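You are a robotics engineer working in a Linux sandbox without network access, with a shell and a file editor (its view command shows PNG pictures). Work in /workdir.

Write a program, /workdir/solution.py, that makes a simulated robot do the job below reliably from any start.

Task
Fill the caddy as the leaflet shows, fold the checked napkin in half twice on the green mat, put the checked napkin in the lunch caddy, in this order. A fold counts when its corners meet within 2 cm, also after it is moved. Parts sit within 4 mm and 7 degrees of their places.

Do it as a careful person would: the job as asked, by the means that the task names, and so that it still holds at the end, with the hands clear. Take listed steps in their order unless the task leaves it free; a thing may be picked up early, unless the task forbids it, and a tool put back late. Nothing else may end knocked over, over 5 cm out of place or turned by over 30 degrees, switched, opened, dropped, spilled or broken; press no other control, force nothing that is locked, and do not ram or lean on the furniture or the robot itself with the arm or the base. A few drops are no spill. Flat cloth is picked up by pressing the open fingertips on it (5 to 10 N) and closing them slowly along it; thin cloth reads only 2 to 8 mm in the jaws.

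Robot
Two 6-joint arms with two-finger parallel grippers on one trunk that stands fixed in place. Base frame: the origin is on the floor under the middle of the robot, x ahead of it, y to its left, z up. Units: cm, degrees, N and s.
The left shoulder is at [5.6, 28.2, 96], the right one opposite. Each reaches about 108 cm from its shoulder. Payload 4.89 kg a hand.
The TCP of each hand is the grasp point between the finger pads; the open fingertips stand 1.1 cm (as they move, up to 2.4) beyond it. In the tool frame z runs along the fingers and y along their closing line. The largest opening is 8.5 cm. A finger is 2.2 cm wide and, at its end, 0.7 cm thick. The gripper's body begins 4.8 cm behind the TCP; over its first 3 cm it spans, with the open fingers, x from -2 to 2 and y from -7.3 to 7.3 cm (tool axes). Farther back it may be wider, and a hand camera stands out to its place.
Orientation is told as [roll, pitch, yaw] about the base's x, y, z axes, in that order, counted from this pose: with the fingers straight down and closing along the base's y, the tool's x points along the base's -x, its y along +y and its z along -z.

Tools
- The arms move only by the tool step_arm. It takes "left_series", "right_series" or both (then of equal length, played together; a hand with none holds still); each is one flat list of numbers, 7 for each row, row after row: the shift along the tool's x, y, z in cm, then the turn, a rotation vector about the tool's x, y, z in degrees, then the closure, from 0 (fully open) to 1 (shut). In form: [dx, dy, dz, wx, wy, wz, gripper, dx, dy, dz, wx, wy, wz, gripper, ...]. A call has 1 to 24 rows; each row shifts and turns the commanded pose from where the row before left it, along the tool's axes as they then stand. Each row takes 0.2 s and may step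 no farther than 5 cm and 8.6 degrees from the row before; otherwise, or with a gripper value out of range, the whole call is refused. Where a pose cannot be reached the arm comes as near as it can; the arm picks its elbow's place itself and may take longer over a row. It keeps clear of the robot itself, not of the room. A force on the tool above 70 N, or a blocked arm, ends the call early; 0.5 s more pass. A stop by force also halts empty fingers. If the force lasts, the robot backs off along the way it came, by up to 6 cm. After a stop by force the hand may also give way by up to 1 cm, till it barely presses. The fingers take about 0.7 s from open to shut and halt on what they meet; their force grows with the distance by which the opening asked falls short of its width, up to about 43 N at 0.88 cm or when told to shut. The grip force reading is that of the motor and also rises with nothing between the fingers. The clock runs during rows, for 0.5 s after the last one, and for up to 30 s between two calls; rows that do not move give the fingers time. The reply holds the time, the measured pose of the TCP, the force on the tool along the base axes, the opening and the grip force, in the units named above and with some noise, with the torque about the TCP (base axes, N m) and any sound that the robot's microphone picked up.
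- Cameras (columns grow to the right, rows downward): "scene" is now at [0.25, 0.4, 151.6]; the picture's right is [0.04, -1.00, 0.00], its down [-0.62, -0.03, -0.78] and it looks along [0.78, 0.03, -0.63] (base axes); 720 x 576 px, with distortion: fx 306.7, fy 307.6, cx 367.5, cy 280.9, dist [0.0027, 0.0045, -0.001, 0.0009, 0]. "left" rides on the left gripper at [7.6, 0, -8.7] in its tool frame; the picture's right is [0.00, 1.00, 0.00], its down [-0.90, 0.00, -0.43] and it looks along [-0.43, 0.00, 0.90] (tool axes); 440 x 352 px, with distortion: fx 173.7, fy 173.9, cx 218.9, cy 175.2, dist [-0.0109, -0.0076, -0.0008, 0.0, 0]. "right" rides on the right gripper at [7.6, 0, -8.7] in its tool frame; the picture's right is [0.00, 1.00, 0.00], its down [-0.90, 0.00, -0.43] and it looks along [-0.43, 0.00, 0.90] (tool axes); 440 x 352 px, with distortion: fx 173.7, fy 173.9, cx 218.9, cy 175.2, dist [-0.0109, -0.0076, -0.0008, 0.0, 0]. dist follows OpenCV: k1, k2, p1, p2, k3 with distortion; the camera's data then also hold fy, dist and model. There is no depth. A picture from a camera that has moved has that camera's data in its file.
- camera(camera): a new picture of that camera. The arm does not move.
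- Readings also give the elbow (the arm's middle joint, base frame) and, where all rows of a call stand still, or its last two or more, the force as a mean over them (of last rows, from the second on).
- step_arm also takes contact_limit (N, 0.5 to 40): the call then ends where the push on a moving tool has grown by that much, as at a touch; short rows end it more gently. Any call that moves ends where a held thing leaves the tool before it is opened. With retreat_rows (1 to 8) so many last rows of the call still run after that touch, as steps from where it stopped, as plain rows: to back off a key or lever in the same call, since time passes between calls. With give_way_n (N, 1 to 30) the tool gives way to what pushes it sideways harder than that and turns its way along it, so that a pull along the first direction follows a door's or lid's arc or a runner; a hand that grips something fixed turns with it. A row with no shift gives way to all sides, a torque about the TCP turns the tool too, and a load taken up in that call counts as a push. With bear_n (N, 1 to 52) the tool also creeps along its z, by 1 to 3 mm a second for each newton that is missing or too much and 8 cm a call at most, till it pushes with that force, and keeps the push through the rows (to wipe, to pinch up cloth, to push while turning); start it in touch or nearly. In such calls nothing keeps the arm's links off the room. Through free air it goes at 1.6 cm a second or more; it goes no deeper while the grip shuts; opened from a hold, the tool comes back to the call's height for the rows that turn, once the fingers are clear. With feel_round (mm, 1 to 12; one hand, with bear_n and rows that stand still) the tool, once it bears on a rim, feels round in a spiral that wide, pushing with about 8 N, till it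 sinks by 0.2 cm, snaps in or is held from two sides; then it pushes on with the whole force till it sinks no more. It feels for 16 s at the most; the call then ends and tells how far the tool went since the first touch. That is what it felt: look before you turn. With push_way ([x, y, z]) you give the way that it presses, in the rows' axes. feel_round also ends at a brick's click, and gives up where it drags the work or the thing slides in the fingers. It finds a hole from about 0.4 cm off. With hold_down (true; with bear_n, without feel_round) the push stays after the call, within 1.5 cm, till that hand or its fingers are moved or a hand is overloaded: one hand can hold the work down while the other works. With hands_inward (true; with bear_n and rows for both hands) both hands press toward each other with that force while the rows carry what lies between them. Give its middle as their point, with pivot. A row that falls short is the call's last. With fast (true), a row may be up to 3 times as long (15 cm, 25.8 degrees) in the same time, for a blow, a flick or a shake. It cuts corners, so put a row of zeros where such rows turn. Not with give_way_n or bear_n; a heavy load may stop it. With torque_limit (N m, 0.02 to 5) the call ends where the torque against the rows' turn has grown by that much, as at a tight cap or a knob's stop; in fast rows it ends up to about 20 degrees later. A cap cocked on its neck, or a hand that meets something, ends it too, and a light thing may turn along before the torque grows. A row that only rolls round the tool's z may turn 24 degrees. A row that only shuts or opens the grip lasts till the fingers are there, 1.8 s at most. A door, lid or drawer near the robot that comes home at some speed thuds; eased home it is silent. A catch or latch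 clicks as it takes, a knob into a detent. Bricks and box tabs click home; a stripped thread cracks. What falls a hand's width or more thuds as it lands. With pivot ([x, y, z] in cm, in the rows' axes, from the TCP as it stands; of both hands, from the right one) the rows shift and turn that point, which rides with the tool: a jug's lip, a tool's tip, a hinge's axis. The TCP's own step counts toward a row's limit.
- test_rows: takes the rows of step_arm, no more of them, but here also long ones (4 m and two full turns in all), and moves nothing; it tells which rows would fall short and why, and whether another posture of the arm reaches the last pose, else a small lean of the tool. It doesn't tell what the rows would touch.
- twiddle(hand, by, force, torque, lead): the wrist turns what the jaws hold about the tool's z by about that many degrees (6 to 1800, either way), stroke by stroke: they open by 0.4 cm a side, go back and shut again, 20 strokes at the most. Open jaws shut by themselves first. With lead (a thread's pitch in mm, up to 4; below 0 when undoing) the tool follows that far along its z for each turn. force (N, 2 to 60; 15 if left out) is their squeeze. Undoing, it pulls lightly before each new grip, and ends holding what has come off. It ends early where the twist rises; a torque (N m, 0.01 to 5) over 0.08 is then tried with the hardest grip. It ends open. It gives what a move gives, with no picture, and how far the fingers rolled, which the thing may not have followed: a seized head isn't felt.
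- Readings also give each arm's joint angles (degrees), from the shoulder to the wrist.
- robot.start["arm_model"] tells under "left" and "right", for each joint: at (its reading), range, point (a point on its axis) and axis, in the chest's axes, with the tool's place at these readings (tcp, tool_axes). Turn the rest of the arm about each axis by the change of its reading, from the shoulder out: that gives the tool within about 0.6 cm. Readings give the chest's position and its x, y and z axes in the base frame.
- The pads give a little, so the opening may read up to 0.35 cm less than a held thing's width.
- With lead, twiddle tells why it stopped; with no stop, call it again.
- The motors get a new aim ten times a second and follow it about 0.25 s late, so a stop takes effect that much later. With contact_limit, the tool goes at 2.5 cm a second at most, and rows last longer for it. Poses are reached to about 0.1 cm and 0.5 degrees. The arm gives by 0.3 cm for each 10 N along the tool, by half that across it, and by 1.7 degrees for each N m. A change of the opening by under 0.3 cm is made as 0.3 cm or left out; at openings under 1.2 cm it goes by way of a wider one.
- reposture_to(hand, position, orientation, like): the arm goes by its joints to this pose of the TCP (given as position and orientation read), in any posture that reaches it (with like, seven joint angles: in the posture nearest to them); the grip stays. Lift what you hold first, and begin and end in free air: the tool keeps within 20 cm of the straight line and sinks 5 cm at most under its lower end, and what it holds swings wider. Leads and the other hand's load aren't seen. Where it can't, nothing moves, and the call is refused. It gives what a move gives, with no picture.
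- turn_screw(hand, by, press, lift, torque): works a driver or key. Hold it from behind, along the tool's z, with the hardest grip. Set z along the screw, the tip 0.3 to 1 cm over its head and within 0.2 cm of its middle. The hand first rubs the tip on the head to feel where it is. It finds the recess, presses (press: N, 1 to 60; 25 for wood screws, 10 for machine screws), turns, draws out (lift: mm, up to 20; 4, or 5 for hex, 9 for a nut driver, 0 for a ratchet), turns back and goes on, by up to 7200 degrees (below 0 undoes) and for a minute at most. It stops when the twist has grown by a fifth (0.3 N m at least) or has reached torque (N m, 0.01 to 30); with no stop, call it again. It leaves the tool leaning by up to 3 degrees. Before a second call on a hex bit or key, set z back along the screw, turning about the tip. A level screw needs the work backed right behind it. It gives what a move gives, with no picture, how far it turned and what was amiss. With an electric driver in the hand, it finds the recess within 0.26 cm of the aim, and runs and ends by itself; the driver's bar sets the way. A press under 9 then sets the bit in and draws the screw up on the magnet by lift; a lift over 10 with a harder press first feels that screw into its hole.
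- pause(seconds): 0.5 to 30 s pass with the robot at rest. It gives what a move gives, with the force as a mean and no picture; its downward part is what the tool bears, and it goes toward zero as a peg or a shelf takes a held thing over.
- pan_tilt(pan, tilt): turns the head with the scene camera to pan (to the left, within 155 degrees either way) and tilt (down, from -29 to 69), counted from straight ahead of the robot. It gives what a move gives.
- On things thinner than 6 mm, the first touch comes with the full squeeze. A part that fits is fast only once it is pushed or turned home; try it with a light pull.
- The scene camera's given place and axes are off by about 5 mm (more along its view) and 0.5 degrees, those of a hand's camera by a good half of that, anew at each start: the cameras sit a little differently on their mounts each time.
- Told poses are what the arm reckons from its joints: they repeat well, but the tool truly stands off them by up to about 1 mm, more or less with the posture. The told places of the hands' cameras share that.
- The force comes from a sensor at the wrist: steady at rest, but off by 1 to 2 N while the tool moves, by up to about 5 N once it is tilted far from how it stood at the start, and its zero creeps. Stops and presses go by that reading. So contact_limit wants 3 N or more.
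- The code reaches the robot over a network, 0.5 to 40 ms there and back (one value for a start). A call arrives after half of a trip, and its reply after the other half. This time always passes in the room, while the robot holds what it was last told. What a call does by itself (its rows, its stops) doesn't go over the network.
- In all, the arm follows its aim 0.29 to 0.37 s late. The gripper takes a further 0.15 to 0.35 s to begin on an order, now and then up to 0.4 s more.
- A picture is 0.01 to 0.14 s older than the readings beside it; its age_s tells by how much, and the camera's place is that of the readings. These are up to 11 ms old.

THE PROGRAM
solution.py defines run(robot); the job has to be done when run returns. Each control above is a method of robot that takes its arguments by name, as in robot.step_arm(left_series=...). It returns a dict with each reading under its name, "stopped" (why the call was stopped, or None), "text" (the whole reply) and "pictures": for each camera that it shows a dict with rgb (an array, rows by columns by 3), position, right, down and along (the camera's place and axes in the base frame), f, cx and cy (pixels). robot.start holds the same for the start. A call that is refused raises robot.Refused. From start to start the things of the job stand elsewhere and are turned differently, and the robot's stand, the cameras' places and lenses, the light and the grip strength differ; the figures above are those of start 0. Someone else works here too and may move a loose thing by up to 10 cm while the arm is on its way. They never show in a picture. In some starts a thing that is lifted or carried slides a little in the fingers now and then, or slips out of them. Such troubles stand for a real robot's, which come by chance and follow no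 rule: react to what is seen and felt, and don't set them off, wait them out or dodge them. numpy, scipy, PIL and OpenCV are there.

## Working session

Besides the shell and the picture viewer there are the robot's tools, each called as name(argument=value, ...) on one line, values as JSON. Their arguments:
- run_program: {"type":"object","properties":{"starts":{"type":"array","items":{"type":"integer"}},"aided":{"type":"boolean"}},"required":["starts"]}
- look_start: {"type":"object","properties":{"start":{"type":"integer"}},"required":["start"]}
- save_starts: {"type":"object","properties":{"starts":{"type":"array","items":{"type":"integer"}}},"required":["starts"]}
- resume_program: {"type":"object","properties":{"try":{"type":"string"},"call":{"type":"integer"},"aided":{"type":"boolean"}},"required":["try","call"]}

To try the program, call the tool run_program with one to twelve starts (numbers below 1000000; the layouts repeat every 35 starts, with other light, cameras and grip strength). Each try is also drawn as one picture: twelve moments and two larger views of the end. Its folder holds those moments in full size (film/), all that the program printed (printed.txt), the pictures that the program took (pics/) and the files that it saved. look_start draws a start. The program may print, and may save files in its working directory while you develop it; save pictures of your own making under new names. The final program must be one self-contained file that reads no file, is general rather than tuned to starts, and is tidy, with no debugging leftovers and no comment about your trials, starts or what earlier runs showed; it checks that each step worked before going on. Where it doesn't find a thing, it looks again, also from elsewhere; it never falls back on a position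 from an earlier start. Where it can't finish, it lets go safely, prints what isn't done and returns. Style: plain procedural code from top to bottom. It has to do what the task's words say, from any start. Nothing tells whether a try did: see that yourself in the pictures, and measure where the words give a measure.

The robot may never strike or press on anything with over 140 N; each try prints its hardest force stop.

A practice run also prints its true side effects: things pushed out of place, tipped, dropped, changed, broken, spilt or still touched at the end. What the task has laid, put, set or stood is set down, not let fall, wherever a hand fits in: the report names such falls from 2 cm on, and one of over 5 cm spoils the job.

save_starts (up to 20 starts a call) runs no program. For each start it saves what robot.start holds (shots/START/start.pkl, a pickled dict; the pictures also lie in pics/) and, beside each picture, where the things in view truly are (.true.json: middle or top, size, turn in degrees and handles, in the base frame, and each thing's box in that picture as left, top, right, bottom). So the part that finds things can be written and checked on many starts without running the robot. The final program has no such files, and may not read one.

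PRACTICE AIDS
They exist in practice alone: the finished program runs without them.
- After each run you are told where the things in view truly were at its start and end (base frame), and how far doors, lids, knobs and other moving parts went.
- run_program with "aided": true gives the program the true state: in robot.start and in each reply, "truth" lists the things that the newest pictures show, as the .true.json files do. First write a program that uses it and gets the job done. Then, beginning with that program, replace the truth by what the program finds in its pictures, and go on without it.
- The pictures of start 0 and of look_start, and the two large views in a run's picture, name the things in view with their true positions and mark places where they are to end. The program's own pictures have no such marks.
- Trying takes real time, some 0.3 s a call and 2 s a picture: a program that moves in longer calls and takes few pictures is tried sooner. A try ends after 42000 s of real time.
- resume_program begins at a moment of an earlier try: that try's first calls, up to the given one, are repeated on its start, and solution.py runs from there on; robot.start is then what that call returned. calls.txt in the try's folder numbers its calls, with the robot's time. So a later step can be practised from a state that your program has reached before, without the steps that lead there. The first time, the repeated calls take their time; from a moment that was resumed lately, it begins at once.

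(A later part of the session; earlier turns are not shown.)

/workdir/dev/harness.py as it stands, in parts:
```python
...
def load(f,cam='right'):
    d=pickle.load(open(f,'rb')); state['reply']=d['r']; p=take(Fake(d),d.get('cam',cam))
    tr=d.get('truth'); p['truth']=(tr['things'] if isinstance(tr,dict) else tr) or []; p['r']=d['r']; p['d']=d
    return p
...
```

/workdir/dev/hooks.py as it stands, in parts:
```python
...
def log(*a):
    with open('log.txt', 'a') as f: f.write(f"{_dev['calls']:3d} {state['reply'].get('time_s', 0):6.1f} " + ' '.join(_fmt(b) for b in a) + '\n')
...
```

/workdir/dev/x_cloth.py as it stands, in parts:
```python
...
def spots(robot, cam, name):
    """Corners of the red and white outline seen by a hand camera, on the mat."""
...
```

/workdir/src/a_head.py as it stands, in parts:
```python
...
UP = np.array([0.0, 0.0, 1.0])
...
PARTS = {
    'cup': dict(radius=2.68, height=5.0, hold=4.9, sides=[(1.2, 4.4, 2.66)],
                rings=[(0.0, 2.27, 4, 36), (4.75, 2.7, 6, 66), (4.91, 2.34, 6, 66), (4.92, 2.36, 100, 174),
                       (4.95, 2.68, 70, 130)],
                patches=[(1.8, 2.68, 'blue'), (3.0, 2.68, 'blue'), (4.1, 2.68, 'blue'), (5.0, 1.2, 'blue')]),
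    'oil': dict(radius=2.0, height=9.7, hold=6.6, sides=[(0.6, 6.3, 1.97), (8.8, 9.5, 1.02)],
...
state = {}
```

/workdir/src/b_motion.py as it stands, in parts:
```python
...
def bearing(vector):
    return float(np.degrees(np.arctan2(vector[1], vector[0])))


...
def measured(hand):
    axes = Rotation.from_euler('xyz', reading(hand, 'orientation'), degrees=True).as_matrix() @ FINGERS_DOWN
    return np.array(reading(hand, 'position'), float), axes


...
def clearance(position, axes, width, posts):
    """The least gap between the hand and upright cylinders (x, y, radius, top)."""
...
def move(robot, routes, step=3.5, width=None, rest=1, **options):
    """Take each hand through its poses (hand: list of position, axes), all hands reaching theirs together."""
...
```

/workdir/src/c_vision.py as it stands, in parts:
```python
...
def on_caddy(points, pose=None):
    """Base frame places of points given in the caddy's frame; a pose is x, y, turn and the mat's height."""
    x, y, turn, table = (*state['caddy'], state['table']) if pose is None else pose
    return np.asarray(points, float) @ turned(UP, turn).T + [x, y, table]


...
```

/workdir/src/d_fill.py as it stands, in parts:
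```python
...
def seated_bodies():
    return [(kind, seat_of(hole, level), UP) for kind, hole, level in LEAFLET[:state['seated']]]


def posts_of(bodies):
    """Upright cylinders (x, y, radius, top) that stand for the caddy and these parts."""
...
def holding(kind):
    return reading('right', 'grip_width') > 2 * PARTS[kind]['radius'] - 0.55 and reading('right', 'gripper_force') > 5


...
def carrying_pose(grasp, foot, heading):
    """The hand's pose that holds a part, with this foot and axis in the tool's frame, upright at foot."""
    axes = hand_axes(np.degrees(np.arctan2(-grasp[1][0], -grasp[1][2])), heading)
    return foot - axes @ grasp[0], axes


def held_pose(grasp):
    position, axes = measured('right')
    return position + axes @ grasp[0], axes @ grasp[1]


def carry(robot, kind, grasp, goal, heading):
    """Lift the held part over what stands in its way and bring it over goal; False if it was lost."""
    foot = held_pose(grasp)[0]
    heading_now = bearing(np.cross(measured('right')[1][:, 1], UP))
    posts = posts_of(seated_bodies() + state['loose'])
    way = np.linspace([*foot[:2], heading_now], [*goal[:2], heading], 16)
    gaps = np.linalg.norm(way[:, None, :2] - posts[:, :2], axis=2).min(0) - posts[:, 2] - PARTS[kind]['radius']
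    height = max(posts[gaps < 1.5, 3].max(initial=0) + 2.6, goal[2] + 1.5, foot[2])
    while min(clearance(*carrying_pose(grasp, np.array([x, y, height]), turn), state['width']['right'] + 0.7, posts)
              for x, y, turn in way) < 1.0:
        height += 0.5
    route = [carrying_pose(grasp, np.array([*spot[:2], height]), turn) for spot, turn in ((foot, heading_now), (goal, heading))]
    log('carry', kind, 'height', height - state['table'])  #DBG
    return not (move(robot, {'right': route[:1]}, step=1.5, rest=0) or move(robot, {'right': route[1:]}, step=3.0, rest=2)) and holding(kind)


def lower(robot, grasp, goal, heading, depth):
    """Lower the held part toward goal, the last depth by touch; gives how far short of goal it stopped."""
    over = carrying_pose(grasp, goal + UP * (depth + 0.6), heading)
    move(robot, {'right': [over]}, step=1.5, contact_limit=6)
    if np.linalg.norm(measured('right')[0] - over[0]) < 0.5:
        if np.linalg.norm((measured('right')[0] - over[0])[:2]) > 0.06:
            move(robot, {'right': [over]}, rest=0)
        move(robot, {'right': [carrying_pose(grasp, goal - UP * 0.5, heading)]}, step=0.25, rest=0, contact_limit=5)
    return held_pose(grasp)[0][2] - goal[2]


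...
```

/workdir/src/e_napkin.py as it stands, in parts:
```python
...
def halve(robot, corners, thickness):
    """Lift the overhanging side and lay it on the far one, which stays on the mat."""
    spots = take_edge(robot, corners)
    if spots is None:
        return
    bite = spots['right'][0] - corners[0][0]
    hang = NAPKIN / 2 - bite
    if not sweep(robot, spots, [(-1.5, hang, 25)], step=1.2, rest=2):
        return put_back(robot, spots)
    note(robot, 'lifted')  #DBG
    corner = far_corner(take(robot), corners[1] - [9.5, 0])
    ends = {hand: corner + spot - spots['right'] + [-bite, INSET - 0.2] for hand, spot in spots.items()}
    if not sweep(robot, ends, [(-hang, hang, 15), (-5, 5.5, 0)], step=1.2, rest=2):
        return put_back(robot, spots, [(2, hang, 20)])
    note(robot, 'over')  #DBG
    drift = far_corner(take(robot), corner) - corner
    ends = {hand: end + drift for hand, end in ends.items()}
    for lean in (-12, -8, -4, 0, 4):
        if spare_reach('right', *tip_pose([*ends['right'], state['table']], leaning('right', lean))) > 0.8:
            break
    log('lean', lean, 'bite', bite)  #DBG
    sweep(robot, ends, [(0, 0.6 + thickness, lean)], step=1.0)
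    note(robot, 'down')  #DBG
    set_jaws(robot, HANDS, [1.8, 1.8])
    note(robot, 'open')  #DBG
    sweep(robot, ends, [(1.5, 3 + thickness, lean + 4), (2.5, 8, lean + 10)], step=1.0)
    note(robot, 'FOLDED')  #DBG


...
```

```bash
cd /workdir; python - <<'E'
s=open('src/e_napkin.py').read()
s=s.replace("bite = spots['right'][0] - corners[0][0]\n","bite = spots['right'][0] - corners[0][0] + 0.35\n")
open('src/e_napkin.py','w').write(s)
s=open('src/d_fill.py').read()
a=s.index('def carry(robot'); b=s.index('def lower(')
s=s[:a]+'''def carry(robot, kind, grasp, goal, heading):
    """Lift the held part and bring it over goal by the way that lets it stay lowest; False if it was lost."""
    foot = held_pose(grasp)[0]
    start = np.array([*foot[:2], bearing(np.cross(measured('right')[1][:, 1], UP))])
    end = np.array([*goal[:2], heading])
    posts = posts_of(seated_bodies() + state['loose'])
    bends = on_caddy([(x, y, 0) for x in (-13, -6, 1) for y in (-16, -8, 0, 8, 16)])
    best = (np.inf, None, None)
    for bend in [(start + end) / 2] + [np.array([x, y, (start[2] + heading) / 2]) for x, y, _ in bends]:
        way = np.vstack([np.linspace(start, bend, 10), np.linspace(bend, end, 10)])
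        gaps = np.linalg.norm(way[:, None, :2] - posts[:, :2], axis=2).min(0) - posts[:, 2] - PARTS[kind]['radius']
        height = max(posts[gaps < 1.5, 3].max(initial=0) + 2.6, goal[2] + 1.5, foot[2])
        toll = 0.04 * np.linalg.norm(np.diff(way[:, :2], axis=0), axis=1).sum()
        while height + toll < best[0]:
            if all(clearance(*carrying_pose(grasp, np.array([x, y, height]), turn), state['width']['right'] + 0.7, posts) > 1
                   for x, y, turn in way):
                best = (height + toll, height, bend)
            height += 0.5
    route = [carrying_pose(grasp, np.array([x, y, best[1]]), turn) for x, y, turn in (start, best[2], end)]
    log('carry', kind, 'height', best[1] - state['table'], 'bend', best[2])  #DBG
    lost = move(robot, {'right': route[:1]}, step=1.5, rest=0) or move(robot, {'right': route[1:]}, step=2.5, rest=2)
    return not lost and holding(kind)


'''+s[b:]
open('src/d_fill.py','w').write(s)
E
cat dev/kin.py; python - <<'E'
import pickle
st=pickle.load(open('/workdir/shots/0/start.pkl','rb'))
for j in st['arm_model']['right']['joints'] if isinstance(st['arm_model']['right'],dict) else []: print(j)
print({k:v for k,v in st['arm_model']['right'].items() if k!='joints'})
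E
grep -h 'carry' runs/026_*/log.txt | awk '{print $4,$6}' | sort | awk '{a[$1]=a[$1]" "$2} END{for(k in a)print k,a[k]}'
```

```text
import numpy as np, pickle
from scipy.spatial.transform import Rotation as Rot
st=pickle.load(open('/workdir/shots/0/start.pkl','rb'))
def fk(h,q):
    m=st['arm_model'][h]
    R=np.eye(3);t=np.zeros(3)
    for a,p,ax,v in zip(m['at'],m['point'],m['axis'],q):
        if not any(ax): continue
        r=Rot.from_rotvec(np.array(ax)/np.linalg.norm(ax)*np.radians(v-a)).as_matrix()
        p=np.array(p)
        t=t+R@(p-r@p);R=R@r
    return R@m['tcp']+t+[0,0,96],R@np.array(m['tool_axes']).T
if __name__=='__main__':
    print(fk('right',[15.6, 85.6, 0.0, 17.1, 161.8, 103.5, 8.0]))
    for h in ('left','right'):
        m=st['arm_model'][h]
        P=np.array(m['point']);A=np.array(m['axis'])
        n=A[1]
        inpl=lambda v:v-n*(v@n)
        print(h,np.linalg.norm(inpl(P[3]-P[1])),np.linalg.norm(inpl(P[4]-P[3])),(P[5]-P[0])@n,(P[6]-P[5])@A[5],(np.array(m['tcp'])-P[5])@A[6])
    print(st['arm_model']['right']['range'])
oil  6.60 6.60 6.60 6.60 6.60 6.60 6.60 6.60
matches  6.60 6.60 6.60 6.60 6.60 6.60 6.60
salt  6.60 6.60 6.60 6.60 6.60 6.60 6.60
cup  12.30 12.30 12.30 12.30 12.30 12.30 12.30 12.30 12.30 12.30 12.30 12.30 12.30 12.30 12.30 12.30 12.30 12.30 6.60 8.20 8.20 9.30 9.30 9.30 9.30 9.30 9.30 9.30 9.30 9.30 9.30 9.30
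pepper  12.30 12.30 9.90 9.90 9.90 9.90 9.90
dill  9.90 9.90 9.90 9.90 9.90 9.90 9.90Traceback (most recent call last):
  File "<stdin>", line 3, in <module>
KeyError: 'joints'
```

```bash
cd /workdir && ls && ls src dev && wc -l src/* && cat dev/mk.sh && cat src/a_head.py src/b_motion.py
```

```text
__pycache__
dev
pics
runs
shots
solution.py
src
start0
dev:
a.png
b.png
base.py
c.png
colstat.py
crop.py
ev.sh
fitdims.py
harness.py
hooks.py
kin.py
last.py
mk.sh
moments
mont.py
nlog.py
ortho.py
p1_motion.py
prof.py
src_old1
stage.py
stage2.py
summ.py
t.py
t1.py
t10.py
t11.py
t12.py
t13.py
t14.py
t15.py
t16.py
t2.py
t3.py
t4.py
t5.py
t6.py
t7.py
t8.py
t9.py
x0.py
x1.py
x2.py
x3.py
x4.py
x5.py
x6.py
x_cloth.py
x_fill.py
x_pinch.py
x_run.py
xd.py
xp.py
zoom.py

src:
a_head.py
b_motion.py
c_vision.py
d_fill.py
e_napkin.py
z_run.py
   60 src/a_head.py
  137 src/b_motion.py
  328 src/c_vision.py
  301 src/d_fill.py
  346 src/e_napkin.py
   22 src/z_run.py
 1194 total
#!/bin/bash
# mk.sh dev [extra files] | final
cd /workdir
if [ "$1" = final ]; then cat src/[a-z]_*.py | grep -v '#DBG' > solution.py; else shift; cat src/[a-z]_*.py "$@" dev/hooks.py > solution.py; fi
python -m py_compile solution.py && wc -l solution.py
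"""Fill the lunch caddy, fold the checked napkin twice and lay it in the caddy's tray.

Lengths are in cm, angles in degrees, places in the robot's base frame unless said otherwise.
"""
import cv2
import numpy as np
from scipy.ndimage import gaussian_filter1d
from scipy.optimize import least_squares
from scipy.spatial.transform import Rotation

UP = np.array([0.0, 0.0, 1.0])
FINGERS_DOWN = np.diag([-1.0, 1.0, -1.0])
HANDS = ('left', 'right')
ARM_BASE = {'left': np.array([6.0, 42.0, 96.0]), 'right': np.array([6.0, -42.0, 96.0])}
WIDE = 8.5

# The caddy in its own frame: origin on the mat under its middle, x toward the end with the holes.
CADDY_HALF = np.array([17.5, 11.3])
RIM, BLOCK_TOP, FLOOR = 4.0, 2.9, 0.6
BLOCK_FRONT = 4.12
HOLES = {'left cup': (14.0, 7.38, 2.82), 'middle cup': (14.0, 0.0, 2.82), 'oil': (14.0, -7.38, 2.12),
         'salt': (7.92, 8.08, 1.68), 'pepper': (7.92, 2.69, 1.68), 'dill': (7.92, -2.69, 1.68),
         'matches': (7.92, -8.08, 1.68)}

# The leaflet's steps: what goes into which hole, and how high its foot then stands.
LEAFLET = [('cup', 'left cup', FLOOR), ('cup', 'middle cup', FLOOR),
           ('cup', 'left cup', FLOOR + 4.1), ('cup', 'middle cup', FLOOR + 4.1), ('oil', 'oil', FLOOR),
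           ('salt', 'salt', FLOOR), ('pepper', 'pepper', FLOOR), ('dill', 'dill', FLOOR),
           ('matches', 'matches', FLOOR)]

# Parts are round. rings: (height, radius, from, to) of their edges, in degrees round from the side in view;
# sides: (from, to, radius); patches: (height, radius, colour); hold: height of the grasp point over the foot.
SHAKER = dict(radius=1.56, height=6.7, hold=5.6, sides=[(0.5, 5.2, 1.52), (5.7, 6.3, 1.52)],
              rings=[(0.03, 1.48, 6, 66), (5.46, 1.56, 6, 66), (6.58, 1.46, 100, 174)])
PARTS = {
    'cup': dict(radius=2.68, height=5.0, hold=4.9, sides=[(1.2, 4.4, 2.66)],
                rings=[(0.0, 2.27, 4, 36), (4.75, 2.7, 6, 66), (4.91, 2.34, 6, 66), (4.92, 2.36, 100, 174),
                       (4.95, 2.68, 70, 130)],
                patches=[(1.8, 2.68, 'blue'), (3.0, 2.68, 'blue'), (4.1, 2.68, 'blue'), (5.0, 1.2, 'blue')]),
    'oil': dict(radius=2.0, height=9.7, hold=6.6, sides=[(0.6, 6.3, 1.97), (8.8, 9.5, 1.02)],
                rings=[(0.08, 1.93, 6, 66), (8.51, 0.98, 10, 60), (9.68, 0.96, 105, 170)],
                patches=[(1.2, 2.0, 'yellow'), (2.6, 2.0, 'yellow'), (7.1, 1.7, 'yellow'), (9.7, 0.3, 'red')]),
    'matches': dict(radius=1.6, height=7.6, hold=6.6, sides=[(0.5, 5.8, 1.52), (6.3, 7.3, 1.63)],
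                    rings=[(0.02, 1.5, 6, 66), (7.48, 1.57, 100, 174)],
                    patches=[(1.0, 1.56, 'orange'), (2.0, 1.56, 'orange'), (3.1, 1.56, 'orange'),
                             (6.7, 1.65, 'orange')]),
    **{kind: dict(SHAKER, patches=[(0.9, 1.56, colour), (1.8, 1.56, colour), (2.7, 1.56, colour), (6.6, 0.7, 'grey')])
       for kind, colour in (('salt', 'grey'), ('pepper', 'black'), ('dill', 'green'))}}

# The napkin's side; how far it hangs over the table's edge to be taken; how far in from its corners it is held.
NAPKIN, OVERHANG, INSET = 30.0, 2.2, 1.5

# Colours, each a stretch between two shades: log of red/green, blue/green and brightness, against the mat's.
COLOURS = {'mat': ((0, 0, -0.8), (0, 0, 0.3)), 'blue': ((-0.05, 0.17, -0.8), (-0.1, 0.85, -1.6)),
           'black': ((0.07, -0.05, -1.2), (0.07, -0.05, -2.2)), 'green': ((-0.13, -0.17, -0.9), (-0.3, -0.45, -1.2)),
           'grey': ((0.15, 0.09, -0.5), (0.25, 0.2, 0.7)), 'yellow': ((0.1, -0.25, -0.8), (0.45, -1.3, -0.5)),
           'orange': ((0.68, -0.3, -0.8), (1.05, -0.8, -0.6)), 'red': ((0.6, 0.17, 0.1), (1.3, 0.05, -0.5)),
           'wood': ((0.25, -0.04, 0.45), (0.55, -0.35, 0.0))}

state = {}


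# ---------------------------------------------------------------- moving the arms

def unit(vector):
    return np.asarray(vector, float) / np.linalg.norm(vector)


def turned(axis, angle):
    return Rotation.from_rotvec(np.asarray(axis, float) * angle, degrees=True).as_matrix()


def bearing(vector):
    return float(np.degrees(np.arctan2(vector[1], vector[0])))


def hand_axes(tilt=0.0, heading=0.0):
    """Tool axes with the fingers leaning by tilt toward heading and closing across that heading."""
    return Rotation.from_euler('yz', [-tilt, heading], degrees=True).as_matrix() @ FINGERS_DOWN


def reading(hand, name):
    return state['reply'][f'{hand}_{name}']


def measured(hand):
    axes = Rotation.from_euler('xyz', reading(hand, 'orientation'), degrees=True).as_matrix() @ FINGERS_DOWN
    return np.array(reading(hand, 'position'), float), axes


def tip_depth(width):
    """How far the fingertips stand beyond the grasp point at this opening."""
    return np.sqrt(5.75 ** 2 - (width / 2 - 0.57) ** 2) - 3.3


def spare_reach(hand, position, axes):
    """The length of arm that a pose leaves unused."""
    wrist = position - 24.2 * axes[:, 2] - ARM_BASE[hand]
    offset = 13.4 if hand == 'right' else -13.4
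    swing = np.arctan2(wrist[1], wrist[0]) - np.arcsin(offset / max(np.hypot(*wrist[:2]), 14))
    normal = np.array([-np.sin(swing), np.cos(swing), 0])
    return 81.7 - np.linalg.norm(wrist - offset * normal - 10 * unit(np.cross(axes[:, 2], normal)))


def within_reach(hand, position, axes):
    """The pose, drawn back toward the arm's base as far as is needed to reach it."""
    position = np.array(position, float)
    inward = unit((ARM_BASE[hand] - position) * [1, 1, 0])
    while spare_reach(hand, position, axes) < 1.0:
        position = position + 0.5 * inward
    return position, axes


def hand_balls(width):
    """Balls (x, y, z, radius in the tool frame) that cover the gripper and, last, its wrist and camera."""
    h, tip = width / 2, tip_depth(width)
    half = [(x, h + r, tip - back, r) for x in (-0.8, 0, 0.8)
            for back, r in ((0.3, 0.37), (1.0, 0.42), (1.8, 0.5), (2.6, 0.58), (3.4, 0.68))]
    half += [(x, h + 0.8, tip - 4.5, 0.7) for x in (-1.3, 0, 1.3)]
    half += [(x, h + 1.7, tip - 4.4, 0.7) for x in (-0.6, 0.6)]
    half += [(x, y, z, 0.75) for x in (-0.6, 0.6) for y, z in np.linspace((h + 2.5, tip - 5.1), (6.2, -7.8), 5)]
    half += [(x, y, z, 0.7) for x in (-1.3, 1.3) for y, z in np.linspace((h + 0.8, tip - 4.5), (1.3, -7.7), 5)]
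    body = [(0, 0, -7, 2.2), (0, 0, -10, 4.1), (0, 0, -14, 4.2), (0, 0, -19, 4.6), (8.2, 0, -10, 2.4), (5, 0, -11, 1.3)]
    return np.array(half + [(x, -y, z, r) for x, y, z, r in half] + body)


def clearance(position, axes, width, posts):
    """The least gap between the hand and upright cylinders (x, y, radius, top)."""
    balls = hand_balls(width)
    centres = position + balls[:, :3] @ axes.T
    posts = np.array(posts, float).reshape(-1, 4)
    beside = np.linalg.norm(centres[:, None, :2] - posts[:, :2], axis=2) - posts[:, 2]
    above = centres[:, None, 2] - posts[:, 3]
    gap = np.hypot(np.maximum(beside, 0), np.maximum(above, 0)) + np.minimum(np.maximum(beside, above), 0)
    return (gap - balls[:, 3:]).min(initial=99.0)


def play(robot, ways, **options):
    """Run ways (hand: list of position, axes, opening) together; returns why they were stopped, or None."""
    last = {hand: measured(hand) for hand in ways}
    for first in range(0, len(next(iter(ways.values()))), 24):
        series = {}
        for hand, way in ways.items():
            rows = []
            for position, axes, width in way[first:first + 24]:
                here, here_axes = last[hand]
                rows += [*here_axes.T @ (position - here),
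                         *Rotation.from_matrix(here_axes.T @ axes).as_rotvec(degrees=True), 1 - width / WIDE]
                last[hand], state['width'][hand] = (position, axes), width
            series[f'{hand}_series'] = [float(number) for number in rows]
        state['reply'] = robot.step_arm(**series, **options)
        if state['reply']['stopped']:
            if 'as much as was asked' not in state['reply']['stopped']: log('STOP', state['reply']['stopped'])  #DBG
            return state['reply']['stopped']
    for hand in ways:  #DBG
        if 'bear_n' not in options and np.linalg.norm(measured(hand)[0] - last[hand][0]) > 0.5: log('STRAYED', hand, measured(hand)[0] - last[hand][0], [l for l in state['reply']['text'].split('\n') if ': [' not in l and len(l) > 40])  #DBG
    return None


def move(robot, routes, step=3.5, width=None, rest=1, **options):
    """Take each hand through its poses (hand: list of position, axes), all hands reaching theirs together."""
    ways = {hand: [] for hand in routes}
    last = {hand: measured(hand) for hand in routes}
    for poses in zip(*routes.values()):
        changes = {hand: (np.asarray(position, float) - last[hand][0],
                          Rotation.from_matrix(last[hand][1].T @ axes).as_rotvec(degrees=True))
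                   for hand, (position, axes) in zip(routes, poses)}
        rows = max(max(np.linalg.norm(offset) / step, np.linalg.norm(turn) / 7.5) for offset, turn in changes.values())
        for hand, (offset, turn) in changes.items():
            position, axes = last[hand]
            opening = state['width'][hand] if width is None else width
            ways[hand] += [(position + offset * share, axes @ turned(turn, share), opening)
                           for share in np.linspace(0, 1, int(rows) + 2)[1:]]
            last[hand] = ways[hand][-1][:2]
    return play(robot, {hand: way + way[-1:] * rest for hand, way in ways.items()}, **options)


def shift(robot, hands, offset, **options):
    """Move the hands by an offset without turning them."""
    return move(robot, {hand: [(measured(hand)[0] + offset, measured(hand)[1])] for hand in hands}, **options)


def set_jaws(robot, hands, widths, **options):
    return play(robot, {hand: [(*measured(hand), width) for width in widths] for hand in hands}, **options)


def travel(robot, hand, position, axes, width=None, height=15.0):
    """Go to a pose with an empty hand, at a height over the mat that clears everything on it."""
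    here, here_axes = measured(hand)
    position, axes = within_reach(hand, position, axes)
    height += state['table']
    if here[2] < height - 1:
        move(robot, {hand: [within_reach(hand, [*here[:2], height], here_axes)]}, step=3.0, rest=0)
    route = [within_reach(hand, [*position[:2], height], axes)] if position[2] < height - 1 else []
    move(robot, {hand: route + [(position, axes)]}, step=4.0, width=width, rest=2)
    if np.linalg.norm(measured(hand)[0] - position) > 0.5:
        move(robot, {hand: [(position, axes)]})
```

```bash
cd /workdir && cat src/c_vision.py
```

```text
# ---------------------------------------------------------------- pictures

def eye_of(pic, mount=None):
    """The camera's true place and axes: the told ones, with the right camera's mount error taken out."""
    if mount is None:
        mount = state['mount'] if pic['name'] == 'right' else np.zeros(6)
    axes = np.array([pic['right'], pic['down'], pic['along']]).T
    return pic['position'] + axes @ mount[:3], axes @ turned(mount[3:], 1)


def project(pic, points, mount=None):
    """Pixels (column, row) of points; those behind the camera land outside the picture."""
    eye, axes = eye_of(pic, mount)
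    seen = (np.asarray(points, float) - eye) @ axes
    x, y = np.moveaxis(np.clip(seen[..., :2] / np.maximum(seen[..., 2:], 1e-3), -1.8, 1.8), -1, 0)
    k1, k2, p1, p2, k3 = pic['dist']
    r = np.minimum(x * x + y * y, 3.0)
    grow = 1 + k1 * r + k2 * r ** 2 + k3 * r ** 3
    return np.stack([pic['cx'] + pic['f'] * (x * grow + 2 * p1 * x * y + p2 * (r + 2 * x * x)),
                     pic['cy'] + pic['fy'] * (y * grow + p1 * (r + 2 * y * y) + 2 * p2 * x * y)], -1)


def pick(image, pixels):
    """The image's values at the nearest pixels, its border's for those outside."""
    return image[np.clip(np.rint(pixels[..., 1]), 0, image.shape[0] - 1).astype(int),
                 np.clip(np.rint(pixels[..., 0]), 0, image.shape[1] - 1).astype(int)]


def colour_shares(rgb):
    """For each colour, how surely each pixel has it; the mat's own colour sets the white balance."""
    rgb = cv2.GaussianBlur(rgb, (0, 0), 0.6)
    red, green, blue = np.moveaxis(rgb, -1, 0)
    greenish = (green > 1.03 * red) & (green > 1.1 * blue) & (green > 50)
    if greenish.mean() > 0.01:
        state['mat colour'] = np.median(rgb[greenish], axis=0)
    logs = np.log((rgb + 6) / (state['mat colour'] + 6))
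    spread = np.array([0.08, 0.1, 0.3], np.float32)
    shade = np.stack([logs[..., 0] - logs[..., 1], logs[..., 2] - logs[..., 1], logs.mean(-1)], -1) / spread
    misses = []
    for ends in COLOURS.values():
        first, second = np.array(ends, np.float32) / spread
        along = np.clip((shade - first) @ (second - first) / np.sum((second - first) ** 2), 0, 1)
        misses.append(np.linalg.norm(shade - first - along[..., None] * (second - first), axis=-1))
    weights = np.exp(-2.5 * (misses - np.min(misses, axis=0)))
    return dict(zip(COLOURS, weights / weights.sum(0)))


def take(robot, camera='right'):
    """A new picture, with its colours and a mask of the pixels that the hand leaves free."""
    pic = dict(robot.camera(camera=camera)['pictures'][camera], name=camera)
    pic['rgb'] = pic['rgb'].astype(np.float32)
    pic['colours'] = colour_shares(pic['rgb'])
    free = np.zeros(pic['rgb'].shape[:2], np.uint8)
    free[3:-3, 3:-3] = 1
    if camera != 'scene':
        position, axes = measured(camera)
        balls = hand_balls(reading(camera, 'grip_width'))[:-5]
        centres = position + balls[:, :3] @ axes.T
        depths = (centres - pic['position']) @ pic['along']
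        for pixel, radius in zip(project(pic, centres), balls[:, 3] * pic['f'] / depths):
            cv2.circle(free, tuple(int(v) for v in pixel), int(1.25 * radius + (4 if radius > 13 else 1)), 0, -1)
    pic['free'] = free
    return pic


def ring(foot, axis, height, radius, angles, toward=(1, 0.01, 0.01)):
    """Points round an axis; angles (radians) count from the side that faces the direction toward."""
    front = toward - axis * np.sum(toward * axis, axis=-1, keepdims=True)
    front = (front / np.linalg.norm(front, axis=-1, keepdims=True))[..., None, :]
    angles = np.asarray(angles, float)[:, None]
    side = np.cross(axis, front)
    return (foot + axis * height)[..., None, :] + radius * (np.cos(angles) * front + np.sin(angles) * side)


def free_of(pic, bodies):
    """The picture's mask of free pixels without those that these parts (kind, foot, axis) cover."""
    free = pic['free'].copy()
    for kind, foot, axis in bodies:
        part = PARTS[kind]
        ends = [ring(foot, axis, height, part['radius'] + 0.2, np.arange(12) * np.pi / 6)
                for height in (0, part['height'])]
        cv2.fillConvexPoly(free, cv2.convexHull(project(pic, np.concatenate(ends)).astype(np.int32)), 0)
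    return free


def edge_strengths(pic, pixels, normals, reach):
    """How sharply the colour changes along each normal, in quarter pixels out to reach on both sides."""
    offsets = np.arange(-reach - 2, reach + 2.1, 0.25)
    spots = (pixels[:, None] + normals[:, None] * offsets[:, None]).astype(np.float32)
    values = cv2.remap(pic['rgb'], spots[..., 0], spots[..., 1], cv2.INTER_CUBIC)
    return np.linalg.norm(gaussian_filter1d(values, 2.5, axis=1, order=1), axis=2)[:, 8:-8]


def edge_pixels(pic, free, shape, values):
    """Where a shape's edges should show: pixels, normals and whether each is in free view."""
    pixels, ahead = shape(values, pic)
    along = (ahead - pixels) / np.maximum(np.linalg.norm(ahead - pixels, axis=1, keepdims=True), 1e-9)
    return pixels, along[:, ::-1] * [1, -1], pick(free, pixels) > 0


def search_edges(views, shape, values, spans, count=13):
    """The values, within spans of the given ones, that lay a shape's edges best on those in the views."""
    trials = np.stack(np.meshgrid(*[np.linspace(-span, span, count) for span in spans]), -1).reshape(-1, len(spans))
    score = np.zeros(len(trials))
    for pic, free in views:
        pixels, normals, seen = edge_pixels(pic, free, shape, values)
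        slopes = [((shape(values + nudge, pic)[0] - pixels) * normals).sum(1) / 0.01
                  for nudge in 0.01 * np.eye(len(values))]
        offsets = (trials @ slopes)[:, seen]
        if seen.any():
            reach = int(min(np.abs(offsets).max(), 40)) + 1
            strength = edge_strengths(pic, pixels[seen], normals[seen], reach)
            strength = cv2.GaussianBlur(strength / (strength + 2.5), (13, 1), 2)
            columns = np.clip(np.rint(4 * (offsets + reach)), 0, 8 * reach).astype(int)
            score += strength[np.arange(seen.sum()), columns].sum(1)
    return values + trials[score.argmax()]


def fit_edges(views, shape, values, spreads, reaches=(2.5, 1.5, 1.5)):
    """Fit a shape's values to the edges in views (picture, mask); also gives the share of its edges found."""
    start = values = np.array(values, float)
    for reach in reaches:
        targets, expected = [], 0
        for pic, free in views:
            pixels, normals, seen = edge_pixels(pic, free, shape, values)
            strength = edge_strengths(pic, pixels, normals, reach)
            best = np.clip(strength.argmax(1), 1, strength.shape[1] - 2)
            before, peak, after = (strength[np.arange(len(best)), best + k] for k in (-1, 0, 1))
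            fine = np.clip(0.5 * (before - after) / np.minimum(before - 2 * peak + after, -1e-6), -1, 1)
            found = seen & (peak >= before) & (peak >= after) & (peak > 1.0)
            targets.append((pic, pixels + normals * ((best + fine) / 4 - reach)[:, None], normals, found))
            expected += seen.sum()

        def misses(trial):
            return np.concatenate([((shape(trial, pic)[0] - spots) * normals).sum(1)[found]
                                   for pic, spots, normals, found in targets] + [0.3 * (trial - start) / spreads])

        fit = least_squares(misses, values, loss='cauchy', f_scale=0.4, max_nfev=12)
        values = fit.x
    return values, np.sum(np.abs(fit.fun[:-len(values)]) < 0.7) / max(expected, 20)


def table_grid(low, high, pitch, height=0.0):
    """Points on a level grid between two corners, so high over the mat."""
    x, y = np.meshgrid(np.arange(low[0], high[0], pitch), np.arange(low[1], high[1], pitch), indexing='ij')
    return np.stack([x, y, np.full(x.shape, state['table'] + height)], -1)


# ---------------------------------------------------------------- the caddy

def on_caddy(points, pose=None):
    """Base frame places of points given in the caddy's frame; a pose is x, y, turn and the mat's height."""
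    x, y, turn, table = (*state['caddy'], state['table']) if pose is None else pose
    return np.asarray(points, float) @ turned(UP, turn).T + [x, y, table]


def caddy_edges():
    """Points on the caddy's top edges, and points a little farther along those edges."""
    length, width = CADDY_HALF
    lines = [((length, -width, BLOCK_TOP), (length, width, BLOCK_TOP)),
             ((BLOCK_FRONT, -width + 1, BLOCK_TOP), (BLOCK_FRONT, width - 1, BLOCK_TOP))]
    lines += [((BLOCK_FRONT, y, BLOCK_TOP), (length, y, BLOCK_TOP)) for y in (-width, width)]
    both = []
    for ahead in (0, 0.003):
        shares = np.linspace(0.05, 0.95, 16)[:, None] + ahead
        points = [np.add(first, shares * np.subtract(second, first)) for first, second in lines]
        points += [ring(np.array([x, y, 0]), UP, BLOCK_TOP, radius, np.arange(28) * np.pi / 14 + ahead)
                   for x, y, radius in HOLES.values()]
        both.append(np.concatenate(points))
    return np.array(both)


CADDY_EDGES = caddy_edges()


def caddy_shape(values, pic):
    return project(pic, on_caddy(CADDY_EDGES, (*values, state['table'])))


def spot_caddy(pic):
    """A rough pose of the caddy: a wooden rectangle of its size with the mat all round it."""
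    grid = table_grid((45, -65), (125, 65), 0.5, BLOCK_TOP)
    pixels = project(pic, grid)
    colours = {name: pick(share * pic['free'], pixels) for name, share in pic['colours'].items()}
    wooden = colours['wood'] + colours['orange'] + 0.5 * (colours['grey'] + colours['yellow']) - colours['mat']
    offsets = np.stack(np.meshgrid(*[np.arange(-25, 25.1, 0.5)] * 2, indexing='ij'), -1)
    best = (0.0, None)
    for turn in range(-30, 31, 3):
        beyond = (np.abs(offsets @ turned(UP, turn)[:2, :2]) - CADDY_HALF).max(-1)
        inside, outside = (beyond < 0) & (beyond > -4), (beyond > 0) & (beyond < 4)
        score = cv2.filter2D(wooden.astype(np.float32), -1, inside / inside.sum() - outside / outside.sum(),
                             borderType=cv2.BORDER_CONSTANT)
        if score.max() > best[0]:
            best = (score.max(), np.array([*grid.reshape(-1, 3)[score.argmax(), :2], turn]))
    log('spot_caddy', best)  #DBG
    return best[1] if best[0] > 0.7 else None


def calibrate(pics):
    """From several views of the caddy, learn the right camera's mount error and the mat's height."""
    def shape(values, pic):
        return project(pic, on_caddy(CADDY_EDGES, values[:4]), values[4:])

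    start = [*state['caddy'], state['table'], *state['mount']]
    values, share = fit_edges([(pic, pic['free']) for pic in pics], shape, start,
                              [2, 2, 5, 2, 0.3, 0.3, 0.3, 0.4, 0.4, 0.4], reaches=(6, 4, 3, 2, 1.5, 1.5))
    log('calibrate', values, share)  #DBG
    if share > 0.6:
        state.update(caddy=values[:3], table=values[3], mount=values[4:])
    return share > 0.6


def track_caddy(pic, bodies, spans=(0.6, 0.6, 1.5)):
    """Bring the caddy's pose up to date from one picture; False if it isn't near where it was."""
    views = [(pic, free_of(pic, bodies))]
    start = search_edges(views, caddy_shape, state['caddy'], spans)
    values, share = fit_edges(views, caddy_shape, start, [0.3, 0.3, 0.5])
    log('track', values, share)  #DBG
    if share > 0.5:
        state['caddy'] = values
    return share > 0.5


# ---------------------------------------------------------------- the parts

def part_edges(pic, kind, foot, axis, sunk=0.0):
    """Pixels on the edges that a part, sunk so deep in a hole, shows, and pixels a little farther along them."""
    part, toward = PARTS[kind], eye_of(pic)[0] - foot
    front = unit(toward - axis * (toward @ axis))
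    flank = np.arccos(min(part['radius'] / (toward @ front), 0.9))
    spots = [(height, radius, side * angle, 0, 0.01) for height, radius, first, last in part['rings']
             for angle in np.radians(np.linspace(first, last, 6)) for side in (-1, 1)]
    spots += [(height, radius, side * flank, 0.01, 0) for low, high, radius in part['sides']
              for height in np.arange(low, high, 0.5) for side in (-1, 1)]
    height, radius, angle, rise, turn = np.array([spot for spot in spots if spot[0] >= sunk]).T[..., None]
    height, angle = np.array([height, height + rise]), np.array([angle, angle + turn])
    return project(pic, foot + height * axis + radius * (np.cos(angle) * front + np.sin(angle) * np.cross(axis, front)))


def colour_score(views, kind, feet, axis):
    """How well the colours in the views agree with a part of this kind at each of the feet, up to 1."""
    part = PARTS[kind]
    total, weight = 0.0, 0.0
    for pic, free in views:
        toward = eye_of(pic)[0] - feet
        slant = np.linalg.norm(np.cross(toward, axis), axis=-1) - part['radius']
        trust = np.clip(2.5 * slant / np.linalg.norm(toward, axis=-1), 0, 1) * 20 / np.linalg.norm(toward, axis=-1)
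        height, radius, body = part['patches'][1]
        probes = [(*patch, (-0.7, 0, 0.7), 1 / 12) for patch in part['patches']]
        probes += [(height, radius + 0.7, body, (-1.6, 1.6), -0.2), (-0.9, radius, body, (-0.4, 0.4), -0.1)]
        for height, radius, colour, angles, worth in probes:
            pixels = project(pic, ring(feet, axis, height, radius, angles, toward))
            seen = pick(free, pixels) * trust[..., None]
            total = total + worth * (seen * pick(pic['colours'][colour], pixels)).sum(-1)
            weight = weight + max(worth, 0) * seen.sum(-1)
    return total / np.maximum(weight, 0.4)


def fit_standing(views, kind, foot, span=0.8, sunk=0.0):
    """Refine where an upright part stands; also gives the share of its edges found."""
    def shape(values, pic):
        return part_edges(pic, kind, np.array([*values, foot[2]]), UP, sunk)

    values, share = fit_edges(views, shape, search_edges(views, shape, foot[:2], (span, span)), [1, 1])
    return np.array([*values, foot[2]]), share


def fit_held(pic, kind, foot, axis, margin):
    """The foot and axis of a held part; it has slid or swung between the pads if that fits better by margin."""
    position, axes = measured('right')

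    def pose(values):
        swing = turned(axes[:, 1], values[1])
        return position + swing @ (foot + values[0] * axis - position), swing @ axis

    def shape(values, pic):
        return part_edges(pic, kind, *pose(values))

    views = [(pic, pic['free'])]
    unmoved = fit_edges(views, shape, [0, 0], [0.01, 0.1])[1]
    starts = [search_edges(views, shape, np.array([slide, 0]), (0.9, 15), 25) for slide in (-0.2, -1.8)]
    fits = [fit_edges(views, shape, start, [0.3, 3]) for start in [np.zeros(2)] + starts]
    values, share = max(fits, key=lambda fit: fit[1])
    log('held', kind, unmoved, values, share)  #DBG
    return pose(values) if share > max(unmoved + margin, 0.4) else (foot, axis)


def resting_height(points):
    """How high over the mat a thing at these places rests: on the mat, in the tray or on the block."""
    local = (points - on_caddy([0, 0, 0])) @ turned(UP, state['caddy'][2])
    within = (np.abs(local[..., :2]) < CADDY_HALF).all(-1)
    return within * np.where(local[..., 0] > BLOCK_FRONT, BLOCK_TOP, FLOOR)


def views_of(pics, foot, bodies):
    """The pictures with masks of what neither the hand nor these other parts hide of a part at foot."""
    return [(pic, free_of(pic, [body for body in bodies if 1.0 < np.linalg.norm(body[1][:2] - foot[:2]) and
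                                np.linalg.norm(body[1] - pic['position']) < np.linalg.norm(foot - pic['position'])]))
            for pic in pics]


def find_parts(pics, wanted, known):
    """Upright parts (kind, foot, axis) of the wanted kinds that the pictures show, other than the known ones."""
    grid = table_grid(state['caddy'][:2] - [28, 42], state['caddy'][:2] + [28, 48], 0.5)
    grid[..., 2] += resting_height(grid)
    views = [(pic, pic['free']) for pic in pics]
    candidates = []
    for kind in set(wanted):
        score = colour_score(views, kind, grid, UP)
        for _, foot, _ in known:
            score[np.linalg.norm(grid[..., :2] - foot[:2], axis=-1) < 3] = 0
        for _ in range(wanted.count(kind) + 3):
            rough = grid.reshape(-1, 3)[score.argmax()]
            if score.max() > 0.35:
                foot, share = fit_standing(views, kind, rough)
                candidates.append((share * colour_score(views, kind, foot, UP), kind, foot))
            score[np.linalg.norm(grid - rough, axis=-1) < 2.5] = 0
    found = []
    for worth, kind, foot in sorted(candidates, key=lambda candidate: -candidate[0]):
        crowded = any(np.linalg.norm(foot[:2] - other[:2]) < PARTS[kind]['radius'] + PARTS[name]['radius'] - 0.6
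                      for name, other, _ in found + known)
        taken = worth > 0.27 and not crowded and [name for name, _, _ in found].count(kind) < wanted.count(kind)  #DBG
        if taken or worth > 0.15: log('  cand', kind, foot, worth, 'TAKEN' if taken else '')  #DBG
        if worth > 0.27 and not crowded and [name for name, _, _ in found].count(kind) < wanted.count(kind):
            found.append((kind, foot, UP))
    return found
```

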